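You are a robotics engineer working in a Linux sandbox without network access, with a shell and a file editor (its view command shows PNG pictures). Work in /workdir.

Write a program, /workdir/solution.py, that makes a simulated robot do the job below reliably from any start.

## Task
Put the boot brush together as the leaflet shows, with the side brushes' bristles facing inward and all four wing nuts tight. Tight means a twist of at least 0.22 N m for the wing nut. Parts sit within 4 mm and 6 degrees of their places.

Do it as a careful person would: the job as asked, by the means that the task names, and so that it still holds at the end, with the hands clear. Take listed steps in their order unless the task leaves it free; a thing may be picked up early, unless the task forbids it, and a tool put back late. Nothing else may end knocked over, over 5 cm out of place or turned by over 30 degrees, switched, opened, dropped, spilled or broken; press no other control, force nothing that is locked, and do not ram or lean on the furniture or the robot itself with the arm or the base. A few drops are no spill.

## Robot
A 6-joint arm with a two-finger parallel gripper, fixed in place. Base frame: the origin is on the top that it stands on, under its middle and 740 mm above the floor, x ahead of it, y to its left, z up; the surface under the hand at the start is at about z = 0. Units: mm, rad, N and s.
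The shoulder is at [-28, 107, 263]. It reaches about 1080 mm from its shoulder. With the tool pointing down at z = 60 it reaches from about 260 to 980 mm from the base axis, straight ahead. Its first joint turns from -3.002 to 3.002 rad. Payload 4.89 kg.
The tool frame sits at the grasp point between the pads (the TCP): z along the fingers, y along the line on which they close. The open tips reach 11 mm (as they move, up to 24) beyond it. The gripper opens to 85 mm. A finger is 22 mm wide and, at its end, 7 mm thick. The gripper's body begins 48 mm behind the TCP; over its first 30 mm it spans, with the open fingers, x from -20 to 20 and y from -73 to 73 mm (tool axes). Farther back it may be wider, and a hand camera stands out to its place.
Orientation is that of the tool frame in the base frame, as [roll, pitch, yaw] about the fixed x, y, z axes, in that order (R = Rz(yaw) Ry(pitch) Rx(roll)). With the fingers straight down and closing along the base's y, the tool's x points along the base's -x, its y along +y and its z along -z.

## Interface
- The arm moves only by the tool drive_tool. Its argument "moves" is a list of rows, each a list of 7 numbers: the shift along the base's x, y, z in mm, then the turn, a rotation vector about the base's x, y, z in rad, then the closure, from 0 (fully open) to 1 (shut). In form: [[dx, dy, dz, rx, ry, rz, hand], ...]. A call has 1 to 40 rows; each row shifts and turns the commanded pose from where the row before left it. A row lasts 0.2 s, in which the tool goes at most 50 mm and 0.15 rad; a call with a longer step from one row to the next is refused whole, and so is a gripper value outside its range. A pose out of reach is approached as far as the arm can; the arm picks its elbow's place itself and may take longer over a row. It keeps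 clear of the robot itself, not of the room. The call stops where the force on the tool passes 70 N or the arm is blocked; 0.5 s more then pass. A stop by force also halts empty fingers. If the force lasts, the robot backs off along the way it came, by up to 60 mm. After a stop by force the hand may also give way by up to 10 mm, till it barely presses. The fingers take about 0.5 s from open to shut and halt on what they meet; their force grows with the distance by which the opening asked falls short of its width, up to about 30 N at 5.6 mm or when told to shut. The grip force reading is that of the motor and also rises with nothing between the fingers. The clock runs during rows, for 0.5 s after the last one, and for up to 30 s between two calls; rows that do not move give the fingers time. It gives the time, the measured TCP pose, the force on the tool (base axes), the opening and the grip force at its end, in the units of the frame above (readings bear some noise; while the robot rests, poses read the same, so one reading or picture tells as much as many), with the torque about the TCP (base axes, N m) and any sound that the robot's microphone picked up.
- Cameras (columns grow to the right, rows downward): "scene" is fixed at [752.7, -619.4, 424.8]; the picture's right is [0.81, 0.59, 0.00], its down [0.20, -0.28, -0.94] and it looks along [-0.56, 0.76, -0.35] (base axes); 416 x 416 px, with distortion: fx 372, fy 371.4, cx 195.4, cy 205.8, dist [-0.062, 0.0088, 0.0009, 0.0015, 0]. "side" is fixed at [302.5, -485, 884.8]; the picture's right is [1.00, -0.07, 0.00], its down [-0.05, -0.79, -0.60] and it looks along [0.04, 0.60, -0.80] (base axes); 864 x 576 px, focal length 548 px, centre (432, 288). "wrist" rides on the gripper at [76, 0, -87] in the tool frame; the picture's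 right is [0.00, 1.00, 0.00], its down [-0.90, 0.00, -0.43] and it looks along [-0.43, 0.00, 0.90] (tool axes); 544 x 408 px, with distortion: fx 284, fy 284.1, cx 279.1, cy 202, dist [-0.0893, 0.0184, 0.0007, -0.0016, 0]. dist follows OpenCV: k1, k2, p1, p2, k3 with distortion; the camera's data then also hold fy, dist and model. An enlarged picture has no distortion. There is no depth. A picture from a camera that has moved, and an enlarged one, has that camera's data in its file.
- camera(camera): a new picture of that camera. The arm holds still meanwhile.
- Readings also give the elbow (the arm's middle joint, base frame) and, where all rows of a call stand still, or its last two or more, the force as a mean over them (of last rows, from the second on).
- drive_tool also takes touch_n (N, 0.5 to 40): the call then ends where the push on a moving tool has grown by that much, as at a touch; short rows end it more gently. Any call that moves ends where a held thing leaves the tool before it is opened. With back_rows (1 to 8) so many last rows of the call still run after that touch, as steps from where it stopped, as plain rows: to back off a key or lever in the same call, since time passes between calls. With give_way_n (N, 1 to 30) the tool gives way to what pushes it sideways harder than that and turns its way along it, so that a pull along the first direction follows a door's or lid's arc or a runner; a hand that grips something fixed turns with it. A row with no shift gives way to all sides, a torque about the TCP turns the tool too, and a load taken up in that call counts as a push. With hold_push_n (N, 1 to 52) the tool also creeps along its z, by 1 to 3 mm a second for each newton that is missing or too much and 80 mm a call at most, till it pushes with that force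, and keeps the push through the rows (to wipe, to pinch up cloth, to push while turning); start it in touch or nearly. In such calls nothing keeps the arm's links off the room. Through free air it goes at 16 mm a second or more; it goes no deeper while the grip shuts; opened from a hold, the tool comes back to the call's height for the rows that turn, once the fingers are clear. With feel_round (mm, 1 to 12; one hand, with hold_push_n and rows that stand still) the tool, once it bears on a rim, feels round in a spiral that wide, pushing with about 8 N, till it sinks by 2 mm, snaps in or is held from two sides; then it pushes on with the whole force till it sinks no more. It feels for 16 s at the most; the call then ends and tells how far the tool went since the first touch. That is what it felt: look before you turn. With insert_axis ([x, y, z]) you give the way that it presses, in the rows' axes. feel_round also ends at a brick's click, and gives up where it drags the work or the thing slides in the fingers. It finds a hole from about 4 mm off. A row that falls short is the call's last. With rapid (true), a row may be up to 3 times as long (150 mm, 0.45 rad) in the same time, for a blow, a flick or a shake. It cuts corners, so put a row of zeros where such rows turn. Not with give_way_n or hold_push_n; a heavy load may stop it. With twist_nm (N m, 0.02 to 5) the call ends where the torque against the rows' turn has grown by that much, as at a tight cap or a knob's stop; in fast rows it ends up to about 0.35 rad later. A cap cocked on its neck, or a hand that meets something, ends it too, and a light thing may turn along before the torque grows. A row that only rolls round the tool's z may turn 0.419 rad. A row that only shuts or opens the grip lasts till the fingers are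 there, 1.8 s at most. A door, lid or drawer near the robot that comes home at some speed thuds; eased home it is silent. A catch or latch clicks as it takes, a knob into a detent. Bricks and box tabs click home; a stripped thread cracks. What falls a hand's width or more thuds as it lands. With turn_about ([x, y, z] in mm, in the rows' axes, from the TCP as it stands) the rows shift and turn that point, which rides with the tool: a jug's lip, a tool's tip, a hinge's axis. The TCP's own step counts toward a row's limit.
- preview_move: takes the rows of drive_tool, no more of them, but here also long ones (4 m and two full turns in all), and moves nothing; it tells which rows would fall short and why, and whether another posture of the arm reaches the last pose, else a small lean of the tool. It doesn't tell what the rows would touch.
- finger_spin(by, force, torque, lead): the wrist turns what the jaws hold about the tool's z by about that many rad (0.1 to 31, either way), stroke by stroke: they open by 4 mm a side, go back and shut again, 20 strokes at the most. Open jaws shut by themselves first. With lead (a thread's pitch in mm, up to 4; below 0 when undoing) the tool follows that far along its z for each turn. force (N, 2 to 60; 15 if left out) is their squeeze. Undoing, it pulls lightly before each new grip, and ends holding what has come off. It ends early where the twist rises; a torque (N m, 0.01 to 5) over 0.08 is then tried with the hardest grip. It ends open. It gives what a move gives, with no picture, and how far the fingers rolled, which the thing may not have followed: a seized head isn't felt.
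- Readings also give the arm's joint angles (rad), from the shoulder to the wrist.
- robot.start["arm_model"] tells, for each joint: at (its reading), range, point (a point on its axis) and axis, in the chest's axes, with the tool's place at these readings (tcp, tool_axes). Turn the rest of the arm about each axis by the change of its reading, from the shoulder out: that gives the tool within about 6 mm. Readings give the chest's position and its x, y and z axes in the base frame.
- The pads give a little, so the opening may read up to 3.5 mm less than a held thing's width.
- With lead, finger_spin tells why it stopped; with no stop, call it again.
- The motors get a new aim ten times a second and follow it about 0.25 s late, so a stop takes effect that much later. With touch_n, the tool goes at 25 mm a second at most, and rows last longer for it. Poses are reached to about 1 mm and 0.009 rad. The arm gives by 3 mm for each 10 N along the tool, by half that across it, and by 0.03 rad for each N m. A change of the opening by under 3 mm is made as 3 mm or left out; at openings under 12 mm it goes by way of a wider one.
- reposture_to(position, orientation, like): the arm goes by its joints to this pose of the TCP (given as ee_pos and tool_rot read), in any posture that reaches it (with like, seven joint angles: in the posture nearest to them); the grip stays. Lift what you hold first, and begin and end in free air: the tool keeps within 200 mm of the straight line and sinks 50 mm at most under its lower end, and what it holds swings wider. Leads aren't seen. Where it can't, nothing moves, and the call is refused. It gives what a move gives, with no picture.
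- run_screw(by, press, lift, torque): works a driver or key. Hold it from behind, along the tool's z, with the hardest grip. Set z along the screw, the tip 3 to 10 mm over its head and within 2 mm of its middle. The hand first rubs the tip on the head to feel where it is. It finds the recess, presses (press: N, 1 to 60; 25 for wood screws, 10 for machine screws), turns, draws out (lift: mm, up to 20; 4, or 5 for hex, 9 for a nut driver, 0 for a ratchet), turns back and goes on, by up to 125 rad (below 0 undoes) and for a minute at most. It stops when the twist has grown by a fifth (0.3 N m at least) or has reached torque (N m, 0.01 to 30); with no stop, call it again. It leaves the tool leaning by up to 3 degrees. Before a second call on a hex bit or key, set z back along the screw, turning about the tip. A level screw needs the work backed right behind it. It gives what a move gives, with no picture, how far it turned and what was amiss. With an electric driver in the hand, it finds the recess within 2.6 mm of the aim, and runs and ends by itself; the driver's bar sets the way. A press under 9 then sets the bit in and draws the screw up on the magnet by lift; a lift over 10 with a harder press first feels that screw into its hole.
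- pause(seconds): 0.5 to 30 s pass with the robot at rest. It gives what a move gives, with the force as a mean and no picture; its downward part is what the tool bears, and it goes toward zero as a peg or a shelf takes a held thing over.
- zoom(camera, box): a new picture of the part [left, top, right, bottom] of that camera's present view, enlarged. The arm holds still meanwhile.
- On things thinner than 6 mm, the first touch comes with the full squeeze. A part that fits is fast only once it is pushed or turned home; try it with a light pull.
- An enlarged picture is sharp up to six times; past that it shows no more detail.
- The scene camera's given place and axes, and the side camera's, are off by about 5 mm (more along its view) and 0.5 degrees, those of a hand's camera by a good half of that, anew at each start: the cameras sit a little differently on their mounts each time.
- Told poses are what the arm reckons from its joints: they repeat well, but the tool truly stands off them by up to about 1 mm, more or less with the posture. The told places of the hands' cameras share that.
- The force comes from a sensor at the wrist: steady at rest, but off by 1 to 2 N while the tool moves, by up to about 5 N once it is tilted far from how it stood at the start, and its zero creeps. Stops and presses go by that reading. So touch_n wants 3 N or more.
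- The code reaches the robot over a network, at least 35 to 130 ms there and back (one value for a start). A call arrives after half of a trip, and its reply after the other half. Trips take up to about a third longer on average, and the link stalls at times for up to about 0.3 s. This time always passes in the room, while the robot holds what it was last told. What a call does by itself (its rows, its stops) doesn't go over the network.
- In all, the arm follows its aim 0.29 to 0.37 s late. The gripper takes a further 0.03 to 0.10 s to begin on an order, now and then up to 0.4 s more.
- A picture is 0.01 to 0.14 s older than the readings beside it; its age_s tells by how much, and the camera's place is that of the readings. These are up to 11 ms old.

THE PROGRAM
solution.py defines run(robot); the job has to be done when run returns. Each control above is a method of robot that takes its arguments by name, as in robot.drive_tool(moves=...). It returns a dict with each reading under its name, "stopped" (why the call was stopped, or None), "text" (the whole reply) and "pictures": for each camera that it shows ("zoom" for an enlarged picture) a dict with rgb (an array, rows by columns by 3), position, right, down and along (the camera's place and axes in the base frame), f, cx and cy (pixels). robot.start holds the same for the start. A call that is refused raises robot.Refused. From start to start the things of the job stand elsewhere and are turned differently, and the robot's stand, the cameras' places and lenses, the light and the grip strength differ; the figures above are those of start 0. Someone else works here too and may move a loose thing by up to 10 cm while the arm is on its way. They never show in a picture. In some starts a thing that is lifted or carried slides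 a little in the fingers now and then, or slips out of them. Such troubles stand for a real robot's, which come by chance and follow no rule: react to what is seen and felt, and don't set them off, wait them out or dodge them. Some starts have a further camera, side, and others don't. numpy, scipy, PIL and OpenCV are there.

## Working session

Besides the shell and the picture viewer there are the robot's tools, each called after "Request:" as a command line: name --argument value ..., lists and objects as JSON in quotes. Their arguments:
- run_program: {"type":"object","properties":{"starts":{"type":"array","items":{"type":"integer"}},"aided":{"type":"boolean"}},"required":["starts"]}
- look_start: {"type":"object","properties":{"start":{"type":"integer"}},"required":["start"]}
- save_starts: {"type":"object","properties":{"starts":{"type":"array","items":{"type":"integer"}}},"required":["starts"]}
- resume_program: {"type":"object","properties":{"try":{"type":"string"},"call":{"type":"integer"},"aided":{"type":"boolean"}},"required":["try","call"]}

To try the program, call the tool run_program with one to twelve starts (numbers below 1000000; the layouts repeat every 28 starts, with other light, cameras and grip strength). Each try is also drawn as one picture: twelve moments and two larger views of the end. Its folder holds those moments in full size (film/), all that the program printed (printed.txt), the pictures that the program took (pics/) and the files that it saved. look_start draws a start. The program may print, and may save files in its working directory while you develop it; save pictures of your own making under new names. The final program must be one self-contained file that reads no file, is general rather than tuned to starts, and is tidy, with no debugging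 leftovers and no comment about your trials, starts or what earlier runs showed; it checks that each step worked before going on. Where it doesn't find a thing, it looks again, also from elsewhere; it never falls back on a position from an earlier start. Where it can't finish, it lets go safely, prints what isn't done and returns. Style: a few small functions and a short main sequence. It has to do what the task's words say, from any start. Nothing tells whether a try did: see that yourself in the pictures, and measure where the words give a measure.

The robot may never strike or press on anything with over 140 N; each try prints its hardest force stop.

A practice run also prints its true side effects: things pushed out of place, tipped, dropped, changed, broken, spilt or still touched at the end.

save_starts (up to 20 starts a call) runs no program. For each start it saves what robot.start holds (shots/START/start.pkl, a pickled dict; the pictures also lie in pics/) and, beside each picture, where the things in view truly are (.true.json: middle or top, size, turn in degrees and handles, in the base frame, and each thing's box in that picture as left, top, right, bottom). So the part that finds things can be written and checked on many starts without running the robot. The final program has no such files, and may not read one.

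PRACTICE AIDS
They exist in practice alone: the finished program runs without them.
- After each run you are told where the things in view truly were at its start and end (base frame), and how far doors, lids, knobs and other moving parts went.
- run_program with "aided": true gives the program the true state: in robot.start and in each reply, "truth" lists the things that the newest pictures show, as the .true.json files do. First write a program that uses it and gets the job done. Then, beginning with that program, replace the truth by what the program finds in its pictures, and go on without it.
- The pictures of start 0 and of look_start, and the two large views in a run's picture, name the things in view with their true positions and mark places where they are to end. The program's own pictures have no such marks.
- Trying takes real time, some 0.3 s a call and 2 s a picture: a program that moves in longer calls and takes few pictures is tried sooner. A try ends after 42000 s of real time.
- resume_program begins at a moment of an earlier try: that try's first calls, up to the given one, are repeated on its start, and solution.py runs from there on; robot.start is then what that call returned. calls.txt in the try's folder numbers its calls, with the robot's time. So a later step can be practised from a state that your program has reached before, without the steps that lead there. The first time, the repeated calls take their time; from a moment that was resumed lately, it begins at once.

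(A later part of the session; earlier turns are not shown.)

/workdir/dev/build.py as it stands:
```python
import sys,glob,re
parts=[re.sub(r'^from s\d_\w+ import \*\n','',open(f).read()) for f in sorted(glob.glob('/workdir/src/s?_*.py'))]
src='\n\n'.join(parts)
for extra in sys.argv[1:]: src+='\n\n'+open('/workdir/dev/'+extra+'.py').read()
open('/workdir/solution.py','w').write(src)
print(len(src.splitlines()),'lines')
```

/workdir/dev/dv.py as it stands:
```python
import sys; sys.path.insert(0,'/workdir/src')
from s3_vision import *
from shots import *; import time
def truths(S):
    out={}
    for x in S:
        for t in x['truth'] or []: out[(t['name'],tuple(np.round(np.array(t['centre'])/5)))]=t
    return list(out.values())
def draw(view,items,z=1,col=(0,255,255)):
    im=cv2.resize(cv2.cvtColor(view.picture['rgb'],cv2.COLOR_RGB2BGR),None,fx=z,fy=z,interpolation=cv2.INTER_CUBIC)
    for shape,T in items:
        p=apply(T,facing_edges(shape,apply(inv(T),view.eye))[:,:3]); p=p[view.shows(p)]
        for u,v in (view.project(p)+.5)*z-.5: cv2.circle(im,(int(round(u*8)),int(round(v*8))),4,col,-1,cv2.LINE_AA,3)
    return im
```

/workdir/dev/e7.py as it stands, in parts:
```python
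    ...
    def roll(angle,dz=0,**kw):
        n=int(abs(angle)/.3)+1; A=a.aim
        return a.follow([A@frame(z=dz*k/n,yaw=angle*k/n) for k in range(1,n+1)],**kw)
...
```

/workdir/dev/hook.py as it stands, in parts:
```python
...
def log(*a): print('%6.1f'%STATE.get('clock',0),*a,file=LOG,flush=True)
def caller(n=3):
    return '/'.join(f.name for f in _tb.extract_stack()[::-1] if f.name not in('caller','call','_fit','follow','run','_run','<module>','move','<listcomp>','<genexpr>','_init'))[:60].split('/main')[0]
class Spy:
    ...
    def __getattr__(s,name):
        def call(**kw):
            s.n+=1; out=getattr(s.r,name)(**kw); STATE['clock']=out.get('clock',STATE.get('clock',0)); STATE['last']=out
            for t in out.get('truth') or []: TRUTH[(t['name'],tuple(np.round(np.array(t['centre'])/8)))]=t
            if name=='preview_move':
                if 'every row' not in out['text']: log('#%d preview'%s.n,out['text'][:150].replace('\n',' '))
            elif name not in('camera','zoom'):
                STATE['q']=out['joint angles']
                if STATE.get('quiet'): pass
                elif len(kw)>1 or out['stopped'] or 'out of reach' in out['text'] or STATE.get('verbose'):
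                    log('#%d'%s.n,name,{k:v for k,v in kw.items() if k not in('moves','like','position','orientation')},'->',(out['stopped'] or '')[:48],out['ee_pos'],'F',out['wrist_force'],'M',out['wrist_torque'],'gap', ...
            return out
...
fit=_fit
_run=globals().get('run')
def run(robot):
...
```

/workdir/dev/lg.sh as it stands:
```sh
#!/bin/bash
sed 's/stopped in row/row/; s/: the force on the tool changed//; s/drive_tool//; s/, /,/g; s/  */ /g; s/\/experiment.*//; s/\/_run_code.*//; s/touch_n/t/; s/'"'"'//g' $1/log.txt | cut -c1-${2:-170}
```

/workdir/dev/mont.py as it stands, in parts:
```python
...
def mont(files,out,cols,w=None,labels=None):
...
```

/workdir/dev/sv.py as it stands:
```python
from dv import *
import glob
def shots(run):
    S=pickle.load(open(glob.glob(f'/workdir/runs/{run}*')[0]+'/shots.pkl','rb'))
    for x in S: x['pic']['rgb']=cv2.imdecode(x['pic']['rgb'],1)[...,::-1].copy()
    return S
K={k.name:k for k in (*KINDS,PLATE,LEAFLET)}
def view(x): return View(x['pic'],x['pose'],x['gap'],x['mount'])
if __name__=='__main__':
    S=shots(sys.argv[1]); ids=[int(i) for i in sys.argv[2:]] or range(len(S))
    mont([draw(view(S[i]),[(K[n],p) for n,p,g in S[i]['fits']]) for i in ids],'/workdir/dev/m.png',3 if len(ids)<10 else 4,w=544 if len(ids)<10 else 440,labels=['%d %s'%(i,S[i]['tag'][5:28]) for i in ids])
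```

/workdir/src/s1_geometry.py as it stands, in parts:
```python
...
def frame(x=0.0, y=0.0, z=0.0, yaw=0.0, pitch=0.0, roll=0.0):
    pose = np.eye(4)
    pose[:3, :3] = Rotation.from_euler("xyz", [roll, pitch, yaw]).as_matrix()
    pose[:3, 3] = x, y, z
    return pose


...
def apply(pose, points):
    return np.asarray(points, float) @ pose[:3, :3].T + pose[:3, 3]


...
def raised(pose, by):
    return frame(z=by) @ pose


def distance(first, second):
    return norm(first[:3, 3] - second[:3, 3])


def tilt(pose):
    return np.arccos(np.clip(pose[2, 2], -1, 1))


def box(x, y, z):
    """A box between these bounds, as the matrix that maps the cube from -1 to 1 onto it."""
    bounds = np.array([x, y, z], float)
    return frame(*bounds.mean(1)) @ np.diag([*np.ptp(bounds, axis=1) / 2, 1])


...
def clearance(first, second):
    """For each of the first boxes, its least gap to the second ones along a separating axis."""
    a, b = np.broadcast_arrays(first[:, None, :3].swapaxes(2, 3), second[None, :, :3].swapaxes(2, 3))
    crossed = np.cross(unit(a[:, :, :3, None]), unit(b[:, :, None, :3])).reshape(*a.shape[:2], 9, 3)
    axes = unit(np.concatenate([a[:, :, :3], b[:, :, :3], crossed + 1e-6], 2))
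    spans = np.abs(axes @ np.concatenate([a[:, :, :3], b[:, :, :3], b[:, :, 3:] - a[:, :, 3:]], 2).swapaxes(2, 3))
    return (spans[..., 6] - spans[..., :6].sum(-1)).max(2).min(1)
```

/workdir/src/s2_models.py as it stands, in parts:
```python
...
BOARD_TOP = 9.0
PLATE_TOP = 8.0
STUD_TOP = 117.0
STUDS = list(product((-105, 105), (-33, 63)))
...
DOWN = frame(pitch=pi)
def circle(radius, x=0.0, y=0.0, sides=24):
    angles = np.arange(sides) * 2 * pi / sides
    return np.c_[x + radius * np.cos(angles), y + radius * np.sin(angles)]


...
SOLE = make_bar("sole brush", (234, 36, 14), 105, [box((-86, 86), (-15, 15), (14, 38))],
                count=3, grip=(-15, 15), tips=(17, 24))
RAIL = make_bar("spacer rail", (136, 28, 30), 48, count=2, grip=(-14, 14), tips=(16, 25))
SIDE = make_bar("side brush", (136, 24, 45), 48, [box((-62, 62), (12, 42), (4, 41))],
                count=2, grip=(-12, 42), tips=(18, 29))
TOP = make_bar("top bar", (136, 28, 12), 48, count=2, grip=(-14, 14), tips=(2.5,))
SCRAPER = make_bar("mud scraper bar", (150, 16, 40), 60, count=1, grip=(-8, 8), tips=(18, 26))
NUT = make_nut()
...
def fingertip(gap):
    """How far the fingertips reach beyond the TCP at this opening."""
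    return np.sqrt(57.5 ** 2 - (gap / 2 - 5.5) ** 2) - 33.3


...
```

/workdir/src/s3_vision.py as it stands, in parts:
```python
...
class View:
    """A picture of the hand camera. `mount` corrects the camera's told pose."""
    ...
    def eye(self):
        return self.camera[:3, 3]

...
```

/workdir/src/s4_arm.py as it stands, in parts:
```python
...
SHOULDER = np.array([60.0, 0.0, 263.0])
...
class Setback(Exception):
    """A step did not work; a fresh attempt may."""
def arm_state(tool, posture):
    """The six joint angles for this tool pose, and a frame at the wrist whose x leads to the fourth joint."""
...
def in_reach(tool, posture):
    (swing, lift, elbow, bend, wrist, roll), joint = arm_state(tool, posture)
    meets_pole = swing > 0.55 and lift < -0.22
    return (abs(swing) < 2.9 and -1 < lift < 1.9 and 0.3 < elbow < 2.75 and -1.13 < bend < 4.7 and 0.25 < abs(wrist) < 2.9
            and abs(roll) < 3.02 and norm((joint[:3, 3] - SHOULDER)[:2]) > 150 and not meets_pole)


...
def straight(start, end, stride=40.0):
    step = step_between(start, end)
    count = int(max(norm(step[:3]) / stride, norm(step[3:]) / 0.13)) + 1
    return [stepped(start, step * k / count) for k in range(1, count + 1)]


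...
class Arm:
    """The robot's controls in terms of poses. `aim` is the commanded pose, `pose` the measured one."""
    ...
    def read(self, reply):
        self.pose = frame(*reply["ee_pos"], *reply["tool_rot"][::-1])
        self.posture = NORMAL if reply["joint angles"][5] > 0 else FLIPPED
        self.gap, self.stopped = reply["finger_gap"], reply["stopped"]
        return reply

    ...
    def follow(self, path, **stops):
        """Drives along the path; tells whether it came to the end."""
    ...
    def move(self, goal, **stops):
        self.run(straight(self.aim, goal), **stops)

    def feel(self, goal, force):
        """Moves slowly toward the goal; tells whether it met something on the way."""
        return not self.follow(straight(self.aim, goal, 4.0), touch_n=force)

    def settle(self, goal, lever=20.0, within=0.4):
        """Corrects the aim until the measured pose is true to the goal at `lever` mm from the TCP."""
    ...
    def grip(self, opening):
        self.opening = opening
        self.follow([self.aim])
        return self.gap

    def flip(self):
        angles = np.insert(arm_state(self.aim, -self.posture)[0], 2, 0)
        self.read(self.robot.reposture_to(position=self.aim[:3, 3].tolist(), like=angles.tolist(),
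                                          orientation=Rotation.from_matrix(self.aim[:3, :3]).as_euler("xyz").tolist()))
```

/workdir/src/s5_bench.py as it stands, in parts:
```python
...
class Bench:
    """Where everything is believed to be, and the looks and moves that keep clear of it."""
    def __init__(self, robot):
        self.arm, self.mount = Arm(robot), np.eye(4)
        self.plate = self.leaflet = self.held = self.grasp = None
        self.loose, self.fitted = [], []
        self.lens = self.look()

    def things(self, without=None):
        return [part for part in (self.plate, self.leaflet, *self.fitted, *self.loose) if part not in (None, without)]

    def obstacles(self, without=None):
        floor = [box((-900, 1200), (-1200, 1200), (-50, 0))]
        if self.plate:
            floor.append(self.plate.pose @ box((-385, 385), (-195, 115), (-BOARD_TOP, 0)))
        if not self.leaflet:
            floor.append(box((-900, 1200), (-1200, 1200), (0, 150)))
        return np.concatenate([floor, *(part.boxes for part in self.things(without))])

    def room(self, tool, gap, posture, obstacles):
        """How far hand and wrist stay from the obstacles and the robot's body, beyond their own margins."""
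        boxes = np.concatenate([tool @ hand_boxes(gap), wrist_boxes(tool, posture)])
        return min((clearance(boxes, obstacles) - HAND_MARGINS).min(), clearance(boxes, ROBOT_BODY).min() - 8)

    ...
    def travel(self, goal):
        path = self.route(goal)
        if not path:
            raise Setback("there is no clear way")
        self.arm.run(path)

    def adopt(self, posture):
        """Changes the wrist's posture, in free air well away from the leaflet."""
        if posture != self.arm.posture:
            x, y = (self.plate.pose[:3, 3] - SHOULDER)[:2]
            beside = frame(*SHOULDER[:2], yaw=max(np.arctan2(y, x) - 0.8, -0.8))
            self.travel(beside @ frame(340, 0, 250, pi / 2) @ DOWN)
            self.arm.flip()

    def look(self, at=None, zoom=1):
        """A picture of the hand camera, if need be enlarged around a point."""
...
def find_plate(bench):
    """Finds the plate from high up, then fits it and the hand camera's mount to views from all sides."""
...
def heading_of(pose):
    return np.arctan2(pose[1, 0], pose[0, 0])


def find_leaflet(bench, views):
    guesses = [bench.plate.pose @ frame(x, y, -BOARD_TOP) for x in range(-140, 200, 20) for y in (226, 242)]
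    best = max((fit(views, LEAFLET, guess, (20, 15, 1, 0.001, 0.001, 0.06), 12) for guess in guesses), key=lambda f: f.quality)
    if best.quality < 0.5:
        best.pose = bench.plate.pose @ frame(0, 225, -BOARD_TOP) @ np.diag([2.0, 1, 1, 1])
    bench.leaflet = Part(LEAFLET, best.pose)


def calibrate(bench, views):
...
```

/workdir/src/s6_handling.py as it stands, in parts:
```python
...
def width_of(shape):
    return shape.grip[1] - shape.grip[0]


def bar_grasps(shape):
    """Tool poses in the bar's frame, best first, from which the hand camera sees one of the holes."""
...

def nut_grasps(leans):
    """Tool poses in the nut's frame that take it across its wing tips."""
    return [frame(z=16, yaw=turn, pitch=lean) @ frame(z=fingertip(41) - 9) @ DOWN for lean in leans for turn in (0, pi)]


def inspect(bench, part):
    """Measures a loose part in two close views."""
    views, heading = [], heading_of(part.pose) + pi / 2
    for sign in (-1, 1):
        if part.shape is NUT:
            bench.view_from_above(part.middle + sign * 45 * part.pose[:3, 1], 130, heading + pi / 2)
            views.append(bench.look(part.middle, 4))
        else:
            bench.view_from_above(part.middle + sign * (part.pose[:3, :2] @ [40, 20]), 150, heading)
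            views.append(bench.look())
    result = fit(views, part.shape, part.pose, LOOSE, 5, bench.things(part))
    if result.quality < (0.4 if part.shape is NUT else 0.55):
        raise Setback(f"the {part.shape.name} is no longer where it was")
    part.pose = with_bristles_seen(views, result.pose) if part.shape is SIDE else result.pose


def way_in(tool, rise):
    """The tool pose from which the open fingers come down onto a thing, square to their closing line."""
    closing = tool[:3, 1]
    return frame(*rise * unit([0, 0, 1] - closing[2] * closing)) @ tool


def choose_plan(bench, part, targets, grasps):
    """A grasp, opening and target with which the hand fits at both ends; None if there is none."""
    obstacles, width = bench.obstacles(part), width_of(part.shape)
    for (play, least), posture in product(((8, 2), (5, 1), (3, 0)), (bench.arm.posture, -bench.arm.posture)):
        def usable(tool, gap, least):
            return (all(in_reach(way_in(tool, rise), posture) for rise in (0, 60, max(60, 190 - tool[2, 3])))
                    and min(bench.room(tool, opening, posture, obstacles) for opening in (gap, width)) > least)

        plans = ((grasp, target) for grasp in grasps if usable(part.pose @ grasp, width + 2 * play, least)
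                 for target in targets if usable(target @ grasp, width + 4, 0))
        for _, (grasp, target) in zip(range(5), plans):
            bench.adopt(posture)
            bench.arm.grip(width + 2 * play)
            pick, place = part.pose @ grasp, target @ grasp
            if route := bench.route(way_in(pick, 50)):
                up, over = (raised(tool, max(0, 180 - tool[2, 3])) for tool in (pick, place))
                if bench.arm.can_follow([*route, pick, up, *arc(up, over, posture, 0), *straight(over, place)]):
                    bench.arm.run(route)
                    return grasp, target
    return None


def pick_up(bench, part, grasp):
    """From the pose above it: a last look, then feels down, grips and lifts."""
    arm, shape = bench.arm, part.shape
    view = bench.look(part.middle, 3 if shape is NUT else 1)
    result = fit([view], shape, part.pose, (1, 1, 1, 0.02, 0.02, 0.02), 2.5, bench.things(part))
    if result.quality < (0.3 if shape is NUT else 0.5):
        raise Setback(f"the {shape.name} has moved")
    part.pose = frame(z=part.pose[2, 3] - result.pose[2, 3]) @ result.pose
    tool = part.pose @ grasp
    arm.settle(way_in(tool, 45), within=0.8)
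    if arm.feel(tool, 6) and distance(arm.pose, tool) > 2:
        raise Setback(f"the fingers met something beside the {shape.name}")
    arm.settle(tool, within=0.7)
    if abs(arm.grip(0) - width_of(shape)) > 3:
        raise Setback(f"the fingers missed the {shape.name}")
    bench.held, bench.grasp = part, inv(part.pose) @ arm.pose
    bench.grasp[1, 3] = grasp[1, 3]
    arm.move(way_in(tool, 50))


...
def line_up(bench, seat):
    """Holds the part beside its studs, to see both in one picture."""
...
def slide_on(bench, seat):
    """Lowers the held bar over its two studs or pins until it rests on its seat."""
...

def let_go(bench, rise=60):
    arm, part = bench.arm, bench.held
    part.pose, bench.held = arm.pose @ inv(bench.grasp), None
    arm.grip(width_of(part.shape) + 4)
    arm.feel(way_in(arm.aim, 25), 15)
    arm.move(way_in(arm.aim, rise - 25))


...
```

View /workdir/dev/m.png

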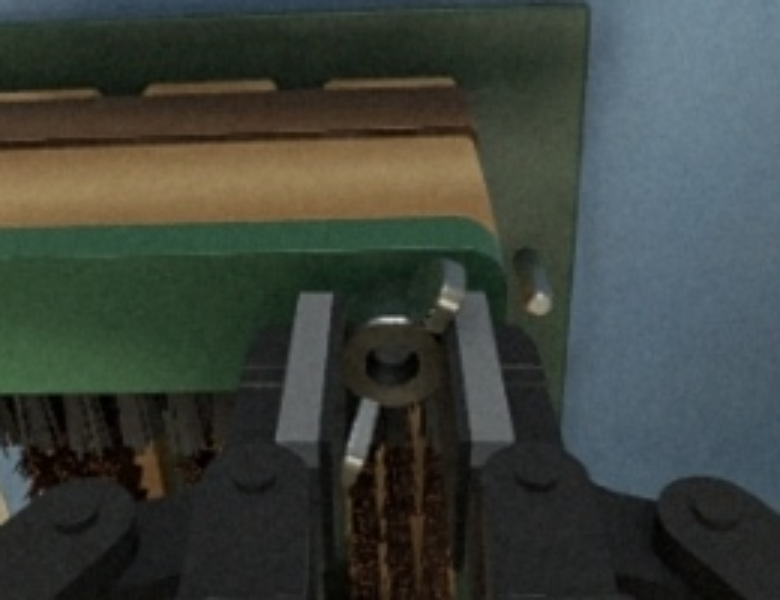

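```bash
cd /workdir && cat > dev/e9.py <<'E'
def experiment(robot):
    STATE['quiet']=1; a=Arm(robot); a.opening=0; z0=a.pose[2,3]; t0=_time.time()
    def rolled(angle,stride):
        n=int(abs(angle)/stride)+1; A=a.aim
        return [A@frame(yaw=angle*k/n) for k in range(1,n+1)]
    def note(*t):
        r=STATE['last']; log(*t,'real %.0f'%(_time.time()-t0),'q7',r['joint angles'][6],'F',r['wrist_force'],'M',r['wrist_torque'],'gap',a.gap,[l for l in r['text'].split('\n') if l.split(':')[0] not in('clock','ee_pos','tool_rot','wrist_force','wrist_torque','finger_gap','grip_force','joint angles','elbow','chest position','chest axes') and 'joints allow' not in l])
    a.grip(52); note('open'); a.follow(rolled(-pi/2,.4)); a.move(raised(a.aim,-1)); a.grip(0); note('hub')
    for k in range(30):
        a.follow(rolled(.079,.04)); note('step',k)
        if k%8==7: View(robot.camera(camera='wrist')['pictures']['wrist'],a.pose,a.gap,np.eye(4))
        if a.gap>22: break
    a.follow([a.aim]*4); note('still')
    a.grip(50); note('open')
E
python3 dev/build.py hook e9; sed -n 436,439p runs/011_start0/calls.txt
```

```text
913 lines
436 652.2 s drive_tool
437 662.5 s drive_tool
438 663.4 s drive_tool
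439 664.5 s pause
```

Request:
resume_program --try "runs/011_start0" --call 437

```text
start 0: the program ran to its end; ended at 703 s after 37 calls; force stops 0; side effects: none; picture: runs/013_start0/film.png
truly, at the start (base frame, mm): mud scraper bar middle [456.0, -25.0, 29.0], turned -45.0 degrees; sole brush middle [224.0, 125.0, 28.0], turned -45.0 degrees; sole brush middle [41.0, 288.0, 28.0], turned -45.0 degrees; sole brush middle [387.0, -139.0, 26.0], turned -90.0 degrees; spacer rail middle [216.0, 385.0, 24.0], turned -45.0 degrees; side brush middle [159.0, 442.0, 32.0], turned -45.0 degrees; top bar middle [160.0, 529.0, 15.0], turned -47.0 degrees; spacer rail middle [484.0, 117.0, 24.0], turned -45.0 degrees; side brush middle [541.0, 60.0, 32.0], turned 135.0 degrees; top bar middle [610.0, -28.0, 15.0], turned -44.0 degrees; wing nut middle [14.0, 417.0, 19.0], turned 45.0 degrees; wing nut middle [53.0, 378.0, 19.0], turned 45.0 degrees; wing nut middle [92.0, 339.0, 19.0], turned 45.0 degrees; wing nut middle [131.0, 300.0, 19.0], turned 45.0 degrees; boot brush leaflet middle [509.0, 380.0, 133.0], turned -44.0 degrees; boot brush plate middle [329.0, 230.0, 67.0], turned -45.0 degrees
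truly, at the end (base frame, mm): mud scraper bar middle [456.0, -25.0, 29.0], turned -45.0 degrees; sole brush middle [340.0, 241.0, 36.0], turned -45.0 degrees; sole brush middle [373.0, 275.0, 36.0], turned -45.0 degrees; sole brush middle [305.0, 207.0, 36.0], turned 135.0 degrees; spacer rail middle [265.0, 315.0, 46.0], turned -45.0 degrees; side brush middle [275.0, 304.0, 84.0], turned -45.0 degrees; top bar middle [266.0, 316.0, 112.0], turned -45.0 degrees; spacer rail middle [414.0, 167.0, 46.0], turned -45.0 degrees; side brush middle [404.0, 178.0, 83.0], turned 135.0 degrees; top bar middle [414.0, 167.0, 112.0], turned -45.0 degrees; wing nut middle [14.0, 417.0, 19.0], turned 45.0 degrees; wing nut middle [53.0, 378.0, 19.0], turned 45.0 degrees; wing nut middle [92.0, 340.0, 19.0], turned 45.0 degrees; wing nut middle [380.0, 132.0, 128.0], turned -149.0 degrees; boot brush plate middle [329.0, 230.0, 67.0], turned -45.0 degrees; blue work board middle [300.0, 202.0, 5.0], turned -45.0 degrees
real 153 s, cpu 1 s, sim 703 s, 3 pictures
```

```bash
cd /workdir; dev/lg.sh runs/013_start0 200 | sed 's/\[\]$//'; python3 -c "
import sys; sys.path.insert(0,'dev')
from sv import *
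S=shots('013'); mont([cv2.resize(bgr(s)[180:300,210:350],None,fx=3,fy=3) for s in S],'dev/m.png',3)"
```

```text
 663.6 open real 2 q7 -0.469 F [-1.3,-0.1,-0.3] M [0.02,-0.18,0.01] gap 52.4 [mean force: [-1.11,-0.11,-0.21]]
 667.6 hub real 8 q7 -2.04 F [-1.8,-1.1,1.1] M [0.0,0.0,0.01] gap 16.8 [mean force: [-1.17,-0.67,0.71]]
 668.8 step 0 real 13 q7 -1.967 F [-0.7,-1.0,1.5] M [0.17,-0.12,0.09] gap 16.8 
 669.9 step 1 real 18 q7 -1.887 F [-0.5,-0.6,1.4] M [0.11,-0.11,0.09] gap 16.8 
 671.0 step 2 real 23 q7 -1.812 F [-0.3,-0.7,0.8] M [0.1,-0.04,0.14] gap 16.8 
 672.2 step 3 real 29 q7 -1.728 F [-0.7,0.0,-0.8] M [-0.01,-0.08,0.1] gap 16.8 
 673.4 step 4 real 34 q7 -1.651 F [-0.4,-0.6,-0.4] M [0.09,-0.04,0.07] gap 16.8 
 674.5 step 5 real 40 q7 -1.571 F [0.2,-0.1,-0.8] M [0.02,0.05,0.02] gap 16.5 
 675.7 step 6 real 45 q7 -1.492 F [0.1,0.1,-0.7] M [-0.01,0.03,-0.01] gap 16.5 
 676.9 step 7 real 50 q7 -1.415 F [-0.1,-0.5,-0.3] M [0.06,0.01,0.07] gap 15.7 
 678.1 step 8 real 56 q7 -1.337 F [-0.5,-0.2,-0.4] M [0.04,-0.08,0.15] gap 15.7 
 679.3 step 9 real 62 q7 -1.26 F [-1.0,0.2,0.1] M [-0.03,-0.17,0.18] gap 16.0 
 680.5 step 10 real 68 q7 -1.185 F [-0.5,-0.5,0.0] M [0.04,-0.09,0.24] gap 16.0 
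 681.6 step 11 real 73 q7 -1.103 F [-0.3,-1.2,-0.3] M [0.16,-0.06,0.29] gap 16.0 
 682.8 step 12 real 79 q7 -1.026 F [-0.4,-1.2,-0.3] M [0.07,0.0,0.3] gap 16.0 
 683.9 step 13 real 84 q7 -0.951 F [-0.4,-0.8,0.2] M [0.19,-0.09,0.38] gap 16.5 
 685.1 step 14 real 88 q7 -0.873 F [-0.5,-1.5,-0.3] M [0.05,-0.04,0.43] gap 16.5 
 686.3 step 15 real 93 q7 -0.796 F [-0.5,-1.8,0.0] M [-0.04,-0.03,0.43] gap 16.5 
 687.5 step 16 real 99 q7 -0.723 F [-0.5,-0.4,-0.1] M [-0.22,-0.04,0.61] gap 16.5 
 688.7 step 17 real 103 q7 -0.646 F [-0.2,-1.6,-0.5] M [-0.15,0.01,0.62] gap 16.8 
 689.8 step 18 real 108 q7 -0.564 F [-0.2,0.4,-0.5] M [0.0,-0.01,0.82] gap 16.8 
 691.0 step 19 real 112 q7 -0.49 F [-0.3,-2.0,1.5] M [-0.08,0.0,0.69] gap 17.1 
 692.1 step 20 real 116 q7 -0.417 F [0.4,0.7,-0.2] M [-0.45,0.18,0.89] gap 17.1 
 693.3 step 21 real 121 q7 -0.337 F [0.0,-0.6,-0.1] M [-0.22,0.13,1.03] gap 17.6 
 694.5 step 22 real 125 q7 -0.265 F [-0.3,-0.2,-0.8] M [-0.17,-0.03,1.12] gap 17.9 
 695.7 step 23 real 129 q7 -0.185 F [-0.7,-1.3,0.0] M [0.16,-0.24,1.18] gap 18.5 
 697.0 step 24 real 134 q7 -0.106 F [0.6,-1.5,1.3] M [-0.02,0.0,1.2] gap 19.3 
 698.2 step 25 real 138 q7 -0.033 F [0.0,-1.6,0.4] M [0.06,-0.12,1.33] gap 19.9 
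 699.4 step 26 real 142 q7 0.047 F [0.1,-2.0,1.7] M [0.11,-0.16,1.34] gap 20.7 
 700.5 step 27 real 146 q7 0.127 F [3.5,1.6,-0.3] M [-0.21,0.09,1.35] gap 22.1 
 702.1 still real 151 q7 0.141 F [3.6,1.2,1.2] M [-0.04,-0.01,0.89] gap 22.1 [mean force: [3.38,1.4,0.48]]
 703.2 open real 153 q7 0.168 F [0.2,0.0,-0.1] M [0.01,0.04,0.0] gap 49.6 [mean force: [0.8,0.33,-0.41]]
```

View /workdir/dev/m.png

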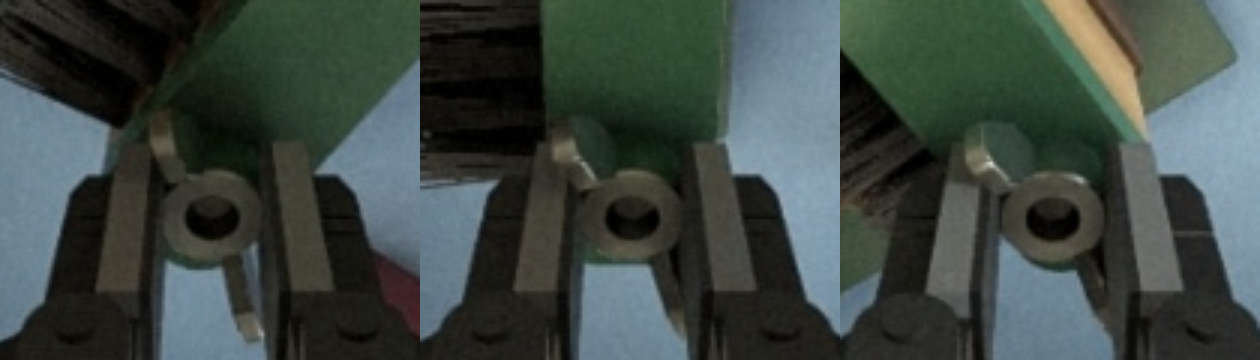

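```bash
cd /workdir/src && python3 - <<'E'
s=open('s4_arm.py').read()
s=s.replace('''        self.gap, self.stopped = reply["finger_gap"], reply["stopped"]
''','''        self.gap, self.twist, self.stopped = reply["finger_gap"], reply["wrist_torque"][2], reply["stopped"]
''')
s=s.replace('''    def flip(self):''','''    def roll(self, angle, sink=0.0, stride=0.4, **stops):
        """Turns the tool about its own z, clockwise from above, while it sinks; tells whether it came to the end."""
        count = int(abs(angle) / stride) + 1
        return self.follow([self.aim @ frame(z=sink * k / count, yaw=angle * k / count) for k in range(1, count + 1)], **stops)

    def flip(self):''')
open('s4_arm.py','w').write(s)
s=open('s6_handling.py').read()
i=s.index("def nut_grasps"); j=s.index("def inspect")
s=s[:i]+s[j:]
s=s.replace('''    if arm.feel(tool, 6) and distance(arm.pose, tool) > 2:
        raise Setback(f"the fingers met something beside the {shape.name}")
    arm.settle(tool, within=0.7)
''','''    if arm.feel(tool, 5):
        if distance(arm.pose, tool) > 2.5:
            raise Setback(f"the fingers met something beside the {shape.name}")
        tool = raised(tool, arm.pose[2, 3] + 1 - tool[2, 3])
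    arm.settle(tool, within=0.6)
''')
s=s.replace('''    bench.held, bench.grasp = part, inv(part.pose) @ arm.pose
''','''    bench.held, bench.grasp, bench.origin = part, inv(part.pose) @ arm.pose, part.pose
''')
i=s.index("def let_go")
s=s[:i]+'''def let_go(bench):
    arm, part = bench.arm, bench.held
    part.pose, bench.held = arm.pose @ inv(bench.grasp), None
    arm.grip(width_of(part.shape) + 4)
    arm.feel(way_in(arm.aim, 25), 15)
    arm.move(way_in(arm.aim, 35))


def set_down(bench, target):
    tool = target @ bench.grasp
    bench.travel(way_in(tool, 40))
    bench.arm.feel(way_in(tool, -3), 4)
    let_go(bench)


def free_places(bench, part, tilts=(0,)):
    """Poses on the board, nearest first, at which the part would stand well apart from the others."""
    others = np.concatenate([other.boxes for other in bench.things(part)])
    spots = [bench.plate.pose @ frame(x, y) for x in (-320, -260, -200, -70, 0, 70, 200, 260, 320) for y in (-155, -90, -20, 50)]
    poses = [spot @ frame(z=8.3 * abs(np.sin(lean)), yaw=yaw * pi / 4, pitch=lean)
             for spot in sorted(spots, key=lambda spot: distance(spot, part.pose)) for lean in tilts for yaw in range(8)]
    return [pose for pose in poses if clearance(pose @ part.shape.boxes, others).min() > 25
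            and 290 < norm((pose[:3, 3] - SHOULDER)[:2]) < 520]


def by_distance(bench, shape, seat):
    return sorted((part for part in bench.loose if part.shape is shape), key=lambda part: distance(part.pose, bench.plate.pose @ seat))


def confirm(bench, part, seat, view):
    """Counts the part as fitted if the view shows it on its seat."""
    target = bench.plate.pose @ seat
    result = fit([view], part.shape, target, (1, 1, 3, 0.01, 0.03, 0.02), 3, bench.fitted)
    if result.quality < (0.3 if part.shape is NUT else 0.45) or distance(result.pose, target) > 3.5:
        raise Setback(f"the {part.shape.name} is not on its seat")
    part.pose = target
    bench.loose.remove(part)
    bench.fitted.append(part)


def fit_bar(bench, shape, seats):
    """Takes the nearest bar of this kind to its seat, which may be listed both ways round."""
    for part in by_distance(bench, shape, seats[0]):
        inspect(bench, part)
        if plan := choose_plan(bench, part, [bench.plate.pose @ seat for seat in seats], bar_grasps(shape)):
            break
    else:
        raise Setback(f"no {shape.name} can be taken")
    seat = inv(bench.plate.pose) @ plan[1]
    pick_up(bench, part, plan[0])
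    line_up(bench, seat)
    slide_on(bench, seat)
    let_go(bench)
    confirm(bench, part, seat, bench.look())
'''
s=s.replace("def choose_plan(bench, part, targets, grasps):","def choose_plan(bench, part, targets, grasps, most_roll=pi):")
s=s.replace("for target in targets if usable(target @ grasp, width + 4, 0))","for target in targets if arm_state(target @ grasp, posture)[0][5] < most_roll and usable(target @ grasp, width + 4, 0))")
s=s.replace("((8, 2), (5, 1), (3, 0))","((8, 1.5), (5, 0.5), (3, -0.5))")
open('s6_handling.py','w').write(s)
s=open('s5_bench.py').read()
s=s.replace("self.held = self.grasp = None","self.held = self.grasp = self.origin = None")
s=s.replace("floor = [box((-900, 1200), (-1200, 1200), (-50, 0))]","floor = [box((-900, 1200), (-1200, 1200), (-50, -1.5))]").replace("(-BOARD_TOP, 0)))","(-BOARD_TOP, -1.5)))")
open('s5_bench.py','w').write(s)
E
cat > s7_nuts.py <<'E'
from s6_handling import *
# ---------------------------------------------------------------- wing nuts

NUT_SEAT = 109.0
LEAD = 1.25 / (2 * pi)
TIGHT = 0.45
WING_GRASP = frame(z=7 + fingertip(41)) @ DOWN


def lying_frame(nut):
    """A level frame on a lying nut's axis, between the wing tips, with x toward the nut's top."""
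    return frame(*apply(nut.pose, [0, 0, 16]), np.arctan2(nut.pose[1, 2], nut.pose[0, 2]))


def level_wings(bench, nut):
    """Presses both wings of a lying nut with the fingertips, so that it rolls till they are level."""
    arm = bench.arm
    for posture, turn in product((arm.posture, -arm.posture), (0, pi)):
        tool = lying_frame(nut) @ frame(-14, 0, fingertip(24) + 1.8, turn) @ DOWN
        if in_reach(tool, posture) and bench.room(tool, 24, posture, bench.obstacles(nut)) > 0:
            bench.adopt(posture)
            arm.grip(24)
            bench.travel(raised(tool, 40))
            arm.settle(raised(tool, 12), within=0.8)
            arm.follow(straight(arm.aim, raised(tool, -2), 1.0), touch_n=3.5)
            arm.follow(straight(arm.aim, raised(arm.aim, 6), 1.0))
            return arm.move(raised(tool, 40))


def stand_up(bench, nut):
    """Takes a lying nut by its wing tips with a leaning hand, leans over and sets it on its hub."""
    if abs(nut.pose[2, 1]) > 0.13:
        level_wings(bench, nut)
        inspect(bench, nut)
    grasps = []
    for lean, turn in ((0.55, pi), (0.75, 0), (0.35, pi), (0.9, 0), (0.15, pi)):
        corner = lying_frame(nut) @ frame(2 * (1 / np.tan(max(lean, 0.35)) - np.tan(lean)), 0, -6.8, pitch=lean)
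        grasps.append(inv(nut.pose) @ corner @ frame(-11, 0, fingertip(41), turn) @ DOWN)
    plan = choose_plan(bench, nut, free_places(bench, nut, (0.25, -0.25)), grasps)
    if not plan:
        raise Setback("the lying wing nut cannot be taken")
    pick_up(bench, nut, plan[0])
    set_down(bench, plan[1])
    nut.pose = frame(*plan[1][:3, 3], heading_of(plan[1]))
    inspect(bench, nut)


def start_thread(bench, seat):
    """Sets the held nut on its stud and gives it three quarters of a turn; returns its height above the seat."""
    arm = bench.arm

    def tool(height, x=0.0, y=0.0, turn=0.0):
        return bench.plate.pose @ seat @ frame(x, y, height, -turn) @ bench.grasp

    entry = STUD_TOP - NUT_SEAT
    arm.move(tool(entry + 18))
    for x, y in [(0, 0), (0, 0), *circle(1.2, sides=6)]:
        arm.settle(tool(entry + 3, x, y), 0, 0.35)
        arm.feel(raised(arm.aim, -9), 6)
        height = arm.pose[2, 3] - tool(0)[2, 3]
        if height < entry - 1:
            break
    else:
        raise Setback("the wing nut does not find its stud")
    arm.run([tool(height - 0.7 - LEAD * turn, turn=turn) for turn in np.linspace(0, 1.5 * pi, 35)], twist_nm=0.2)
    if not arm.feel(raised(arm.aim, 5), 5):
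        raise Setback("the thread has not caught")
    return height - LEAD * 1.5 * pi


def tighten(bench, seat, height):
    """Runs the nut down in half turns with the pads on its hub, where their edges bear on the wings."""
    arm = bench.arm
    start = bench.plate.pose @ seat @ WING_GRASP
    arm.grip(52)
    arm.roll(-1.5 * pi)
    for _ in range(16):
        arm.settle(raised(start, height), 0, 0.6)
        if arm.grip(0) > 21:
            raise Setback("the fingers missed the wing nut's hub")
        sink = min(height, LEAD * pi)
        if not arm.roll(pi, sink, 0.4 if height > 2 else 0.25, twist_nm=0.18):
            break
        height -= sink
        arm.grip(52)
        arm.roll(-pi)
    twists = []
    while len(twists) < 24 and (len(twists) < 2 or min(twists[-2:]) < TIGHT):
        arm.roll(0.07, stride=0.04)
        twists.append(arm.twist)
    arm.roll(-0.1)
    arm.grip(52)
    arm.move(raised(arm.aim, 30))
    if min(twists[-2:]) < TIGHT:
        raise Setback("the wing nut does not come tight")


def fit_nut(bench, shape, seats):
    for nut in by_distance(bench, shape, seats[0]):
        inspect(bench, nut)
        if tilt(nut.pose) > pi / 4:
            stand_up(bench, nut)
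        targets = [bench.plate.pose @ seat for seat in seats]
        if plan := choose_plan(bench, nut, targets, [WING_GRASP, frame(yaw=pi) @ WING_GRASP], -2.0):
            break
    else:
        raise Setback("no wing nut can be taken")
    seat = inv(bench.plate.pose) @ plan[1]
    pick_up(bench, nut, plan[0])
    line_up(bench, seat)
    height = start_thread(bench, seat)
    bench.held = None
    tighten(bench, seat @ plan[0] @ inv(WING_GRASP), height)
    seat = frame(*seat[:3, 3], heading_of(inv(bench.plate.pose) @ bench.arm.pose) + pi / 2 + 0.42)
    confirm(bench, nut, seat, bench.look(apply(bench.plate.pose @ seat, [0, 0, 10]), 3))
E
cat > s8_main.py <<'E'
from s7_nuts import *
# ---------------------------------------------------------------- the job

def seats_at(x, y, z, yaw=0.0, ways=2):
    return [frame(x, y, z, yaw + 2 * pi * k / ways) for k in range(ways)]


STEPS = [*((fit_bar, SOLE, seats_at(0, y, PLATE_TOP)) for y in (15, 63, -33)),
         *((fit_bar, RAIL, seats_at(x, 15, 22, pi / 2)) for x in (-105, 105)),
         *((fit_bar, SIDE, seats_at(x, 15, 52, np.sign(x) * pi / 2, 1)) for x in (-105, 105)),
         *((fit_bar, TOP, seats_at(x, 15, 97, pi / 2)) for x in (-105, 105)),
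         *((fit_nut, NUT, seats_at(x, y, NUT_SEAT, ways=12)) for x, y in STUDS),
         (fit_bar, SCRAPER, seats_at(0, -72.5, PLATE_TOP))]


def free_hand(bench):
    """Puts back what the hand still holds and takes it up out of the way."""
    arm = bench.arm
    if bench.held and abs(arm.gap - width_of(bench.held.shape)) < 3:
        arm.feel(raised(arm.aim, max(0, 185 - arm.aim[2, 3])), 25)
        set_down(bench, bench.origin)
    bench.held = None
    arm.grip(min(85, arm.gap + 5))
    arm.feel(way_in(arm.aim, max(0, 170 - arm.aim[2, 3])), 20)


def run(robot):
    bench = Bench(robot)
    views = find_plate(bench)
    calibrate(bench, views)
    find_leaflet(bench, views + survey(bench))
    for step, shape, seats in STEPS:
        for attempt in range(4):
            try:
                step(bench, shape, seats)
                break
            except Setback as trouble:
                print(f"{shape.name}: {trouble}")
                free_hand(bench)
                survey(bench)
        else:
            return print("not done")
    free_hand(bench)
    print("done")
E
cd /workdir && python3 - <<'E'
s=open('dev/hook.py').read()
s=s.replace("_run=globals().get('run')","""_sinit=Setback.__init__
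def _si(self,*a): log('SETBACK',*a,caller()); _sinit(self,*a)
Setback.__init__=_si
_survey=survey
def survey(b,*a):
    r=_survey(b,*a); P=b.plate.pose
    log('SURVEY',' '.join('%s(%d,%d,%d|%d|%d)'%(p.shape.name[:4],*(inv(P)@p.pose)[:3,3].round(),np.degrees(heading_of(inv(P)@p.pose)),np.degrees(tilt(p.pose))) for p in b.loose))
    return r
_confirm=confirm
def confirm(b,part,*a):
    r=_confirm(b,part,*a); log('FITTED',part.shape.name,'call',b.arm.robot.n,'real %.0f'%(_time.time()-STATE['t0']))
    pickle.dump(dict(plate=b.plate.pose,mount=b.mount,leaflet=b.leaflet.pose,loose=[(p.shape.name,p.pose) for p in b.loose],fitted=[(p.shape.name,p.pose) for p in b.fitted]),open('state%d.pkl'%len(b.fitted),'wb'))
    return r
_run=globals().get('run')""").replace("    t0=_time.time()\n","    t0=STATE['t0']=_time.time()\n")
s=s.replace("'<genexpr>','_init')","'<genexpr>','_init','_si','feel')")
s=s.replace("elif len(kw)>1 or out","elif len(kw)>1 or 'tighten' in caller()[:12] and len(kw['moves'])==2 or out")
open('dev/hook.py','w').write(s)
E
python3 dev/build.py hook
```

```text
1088 lines
```

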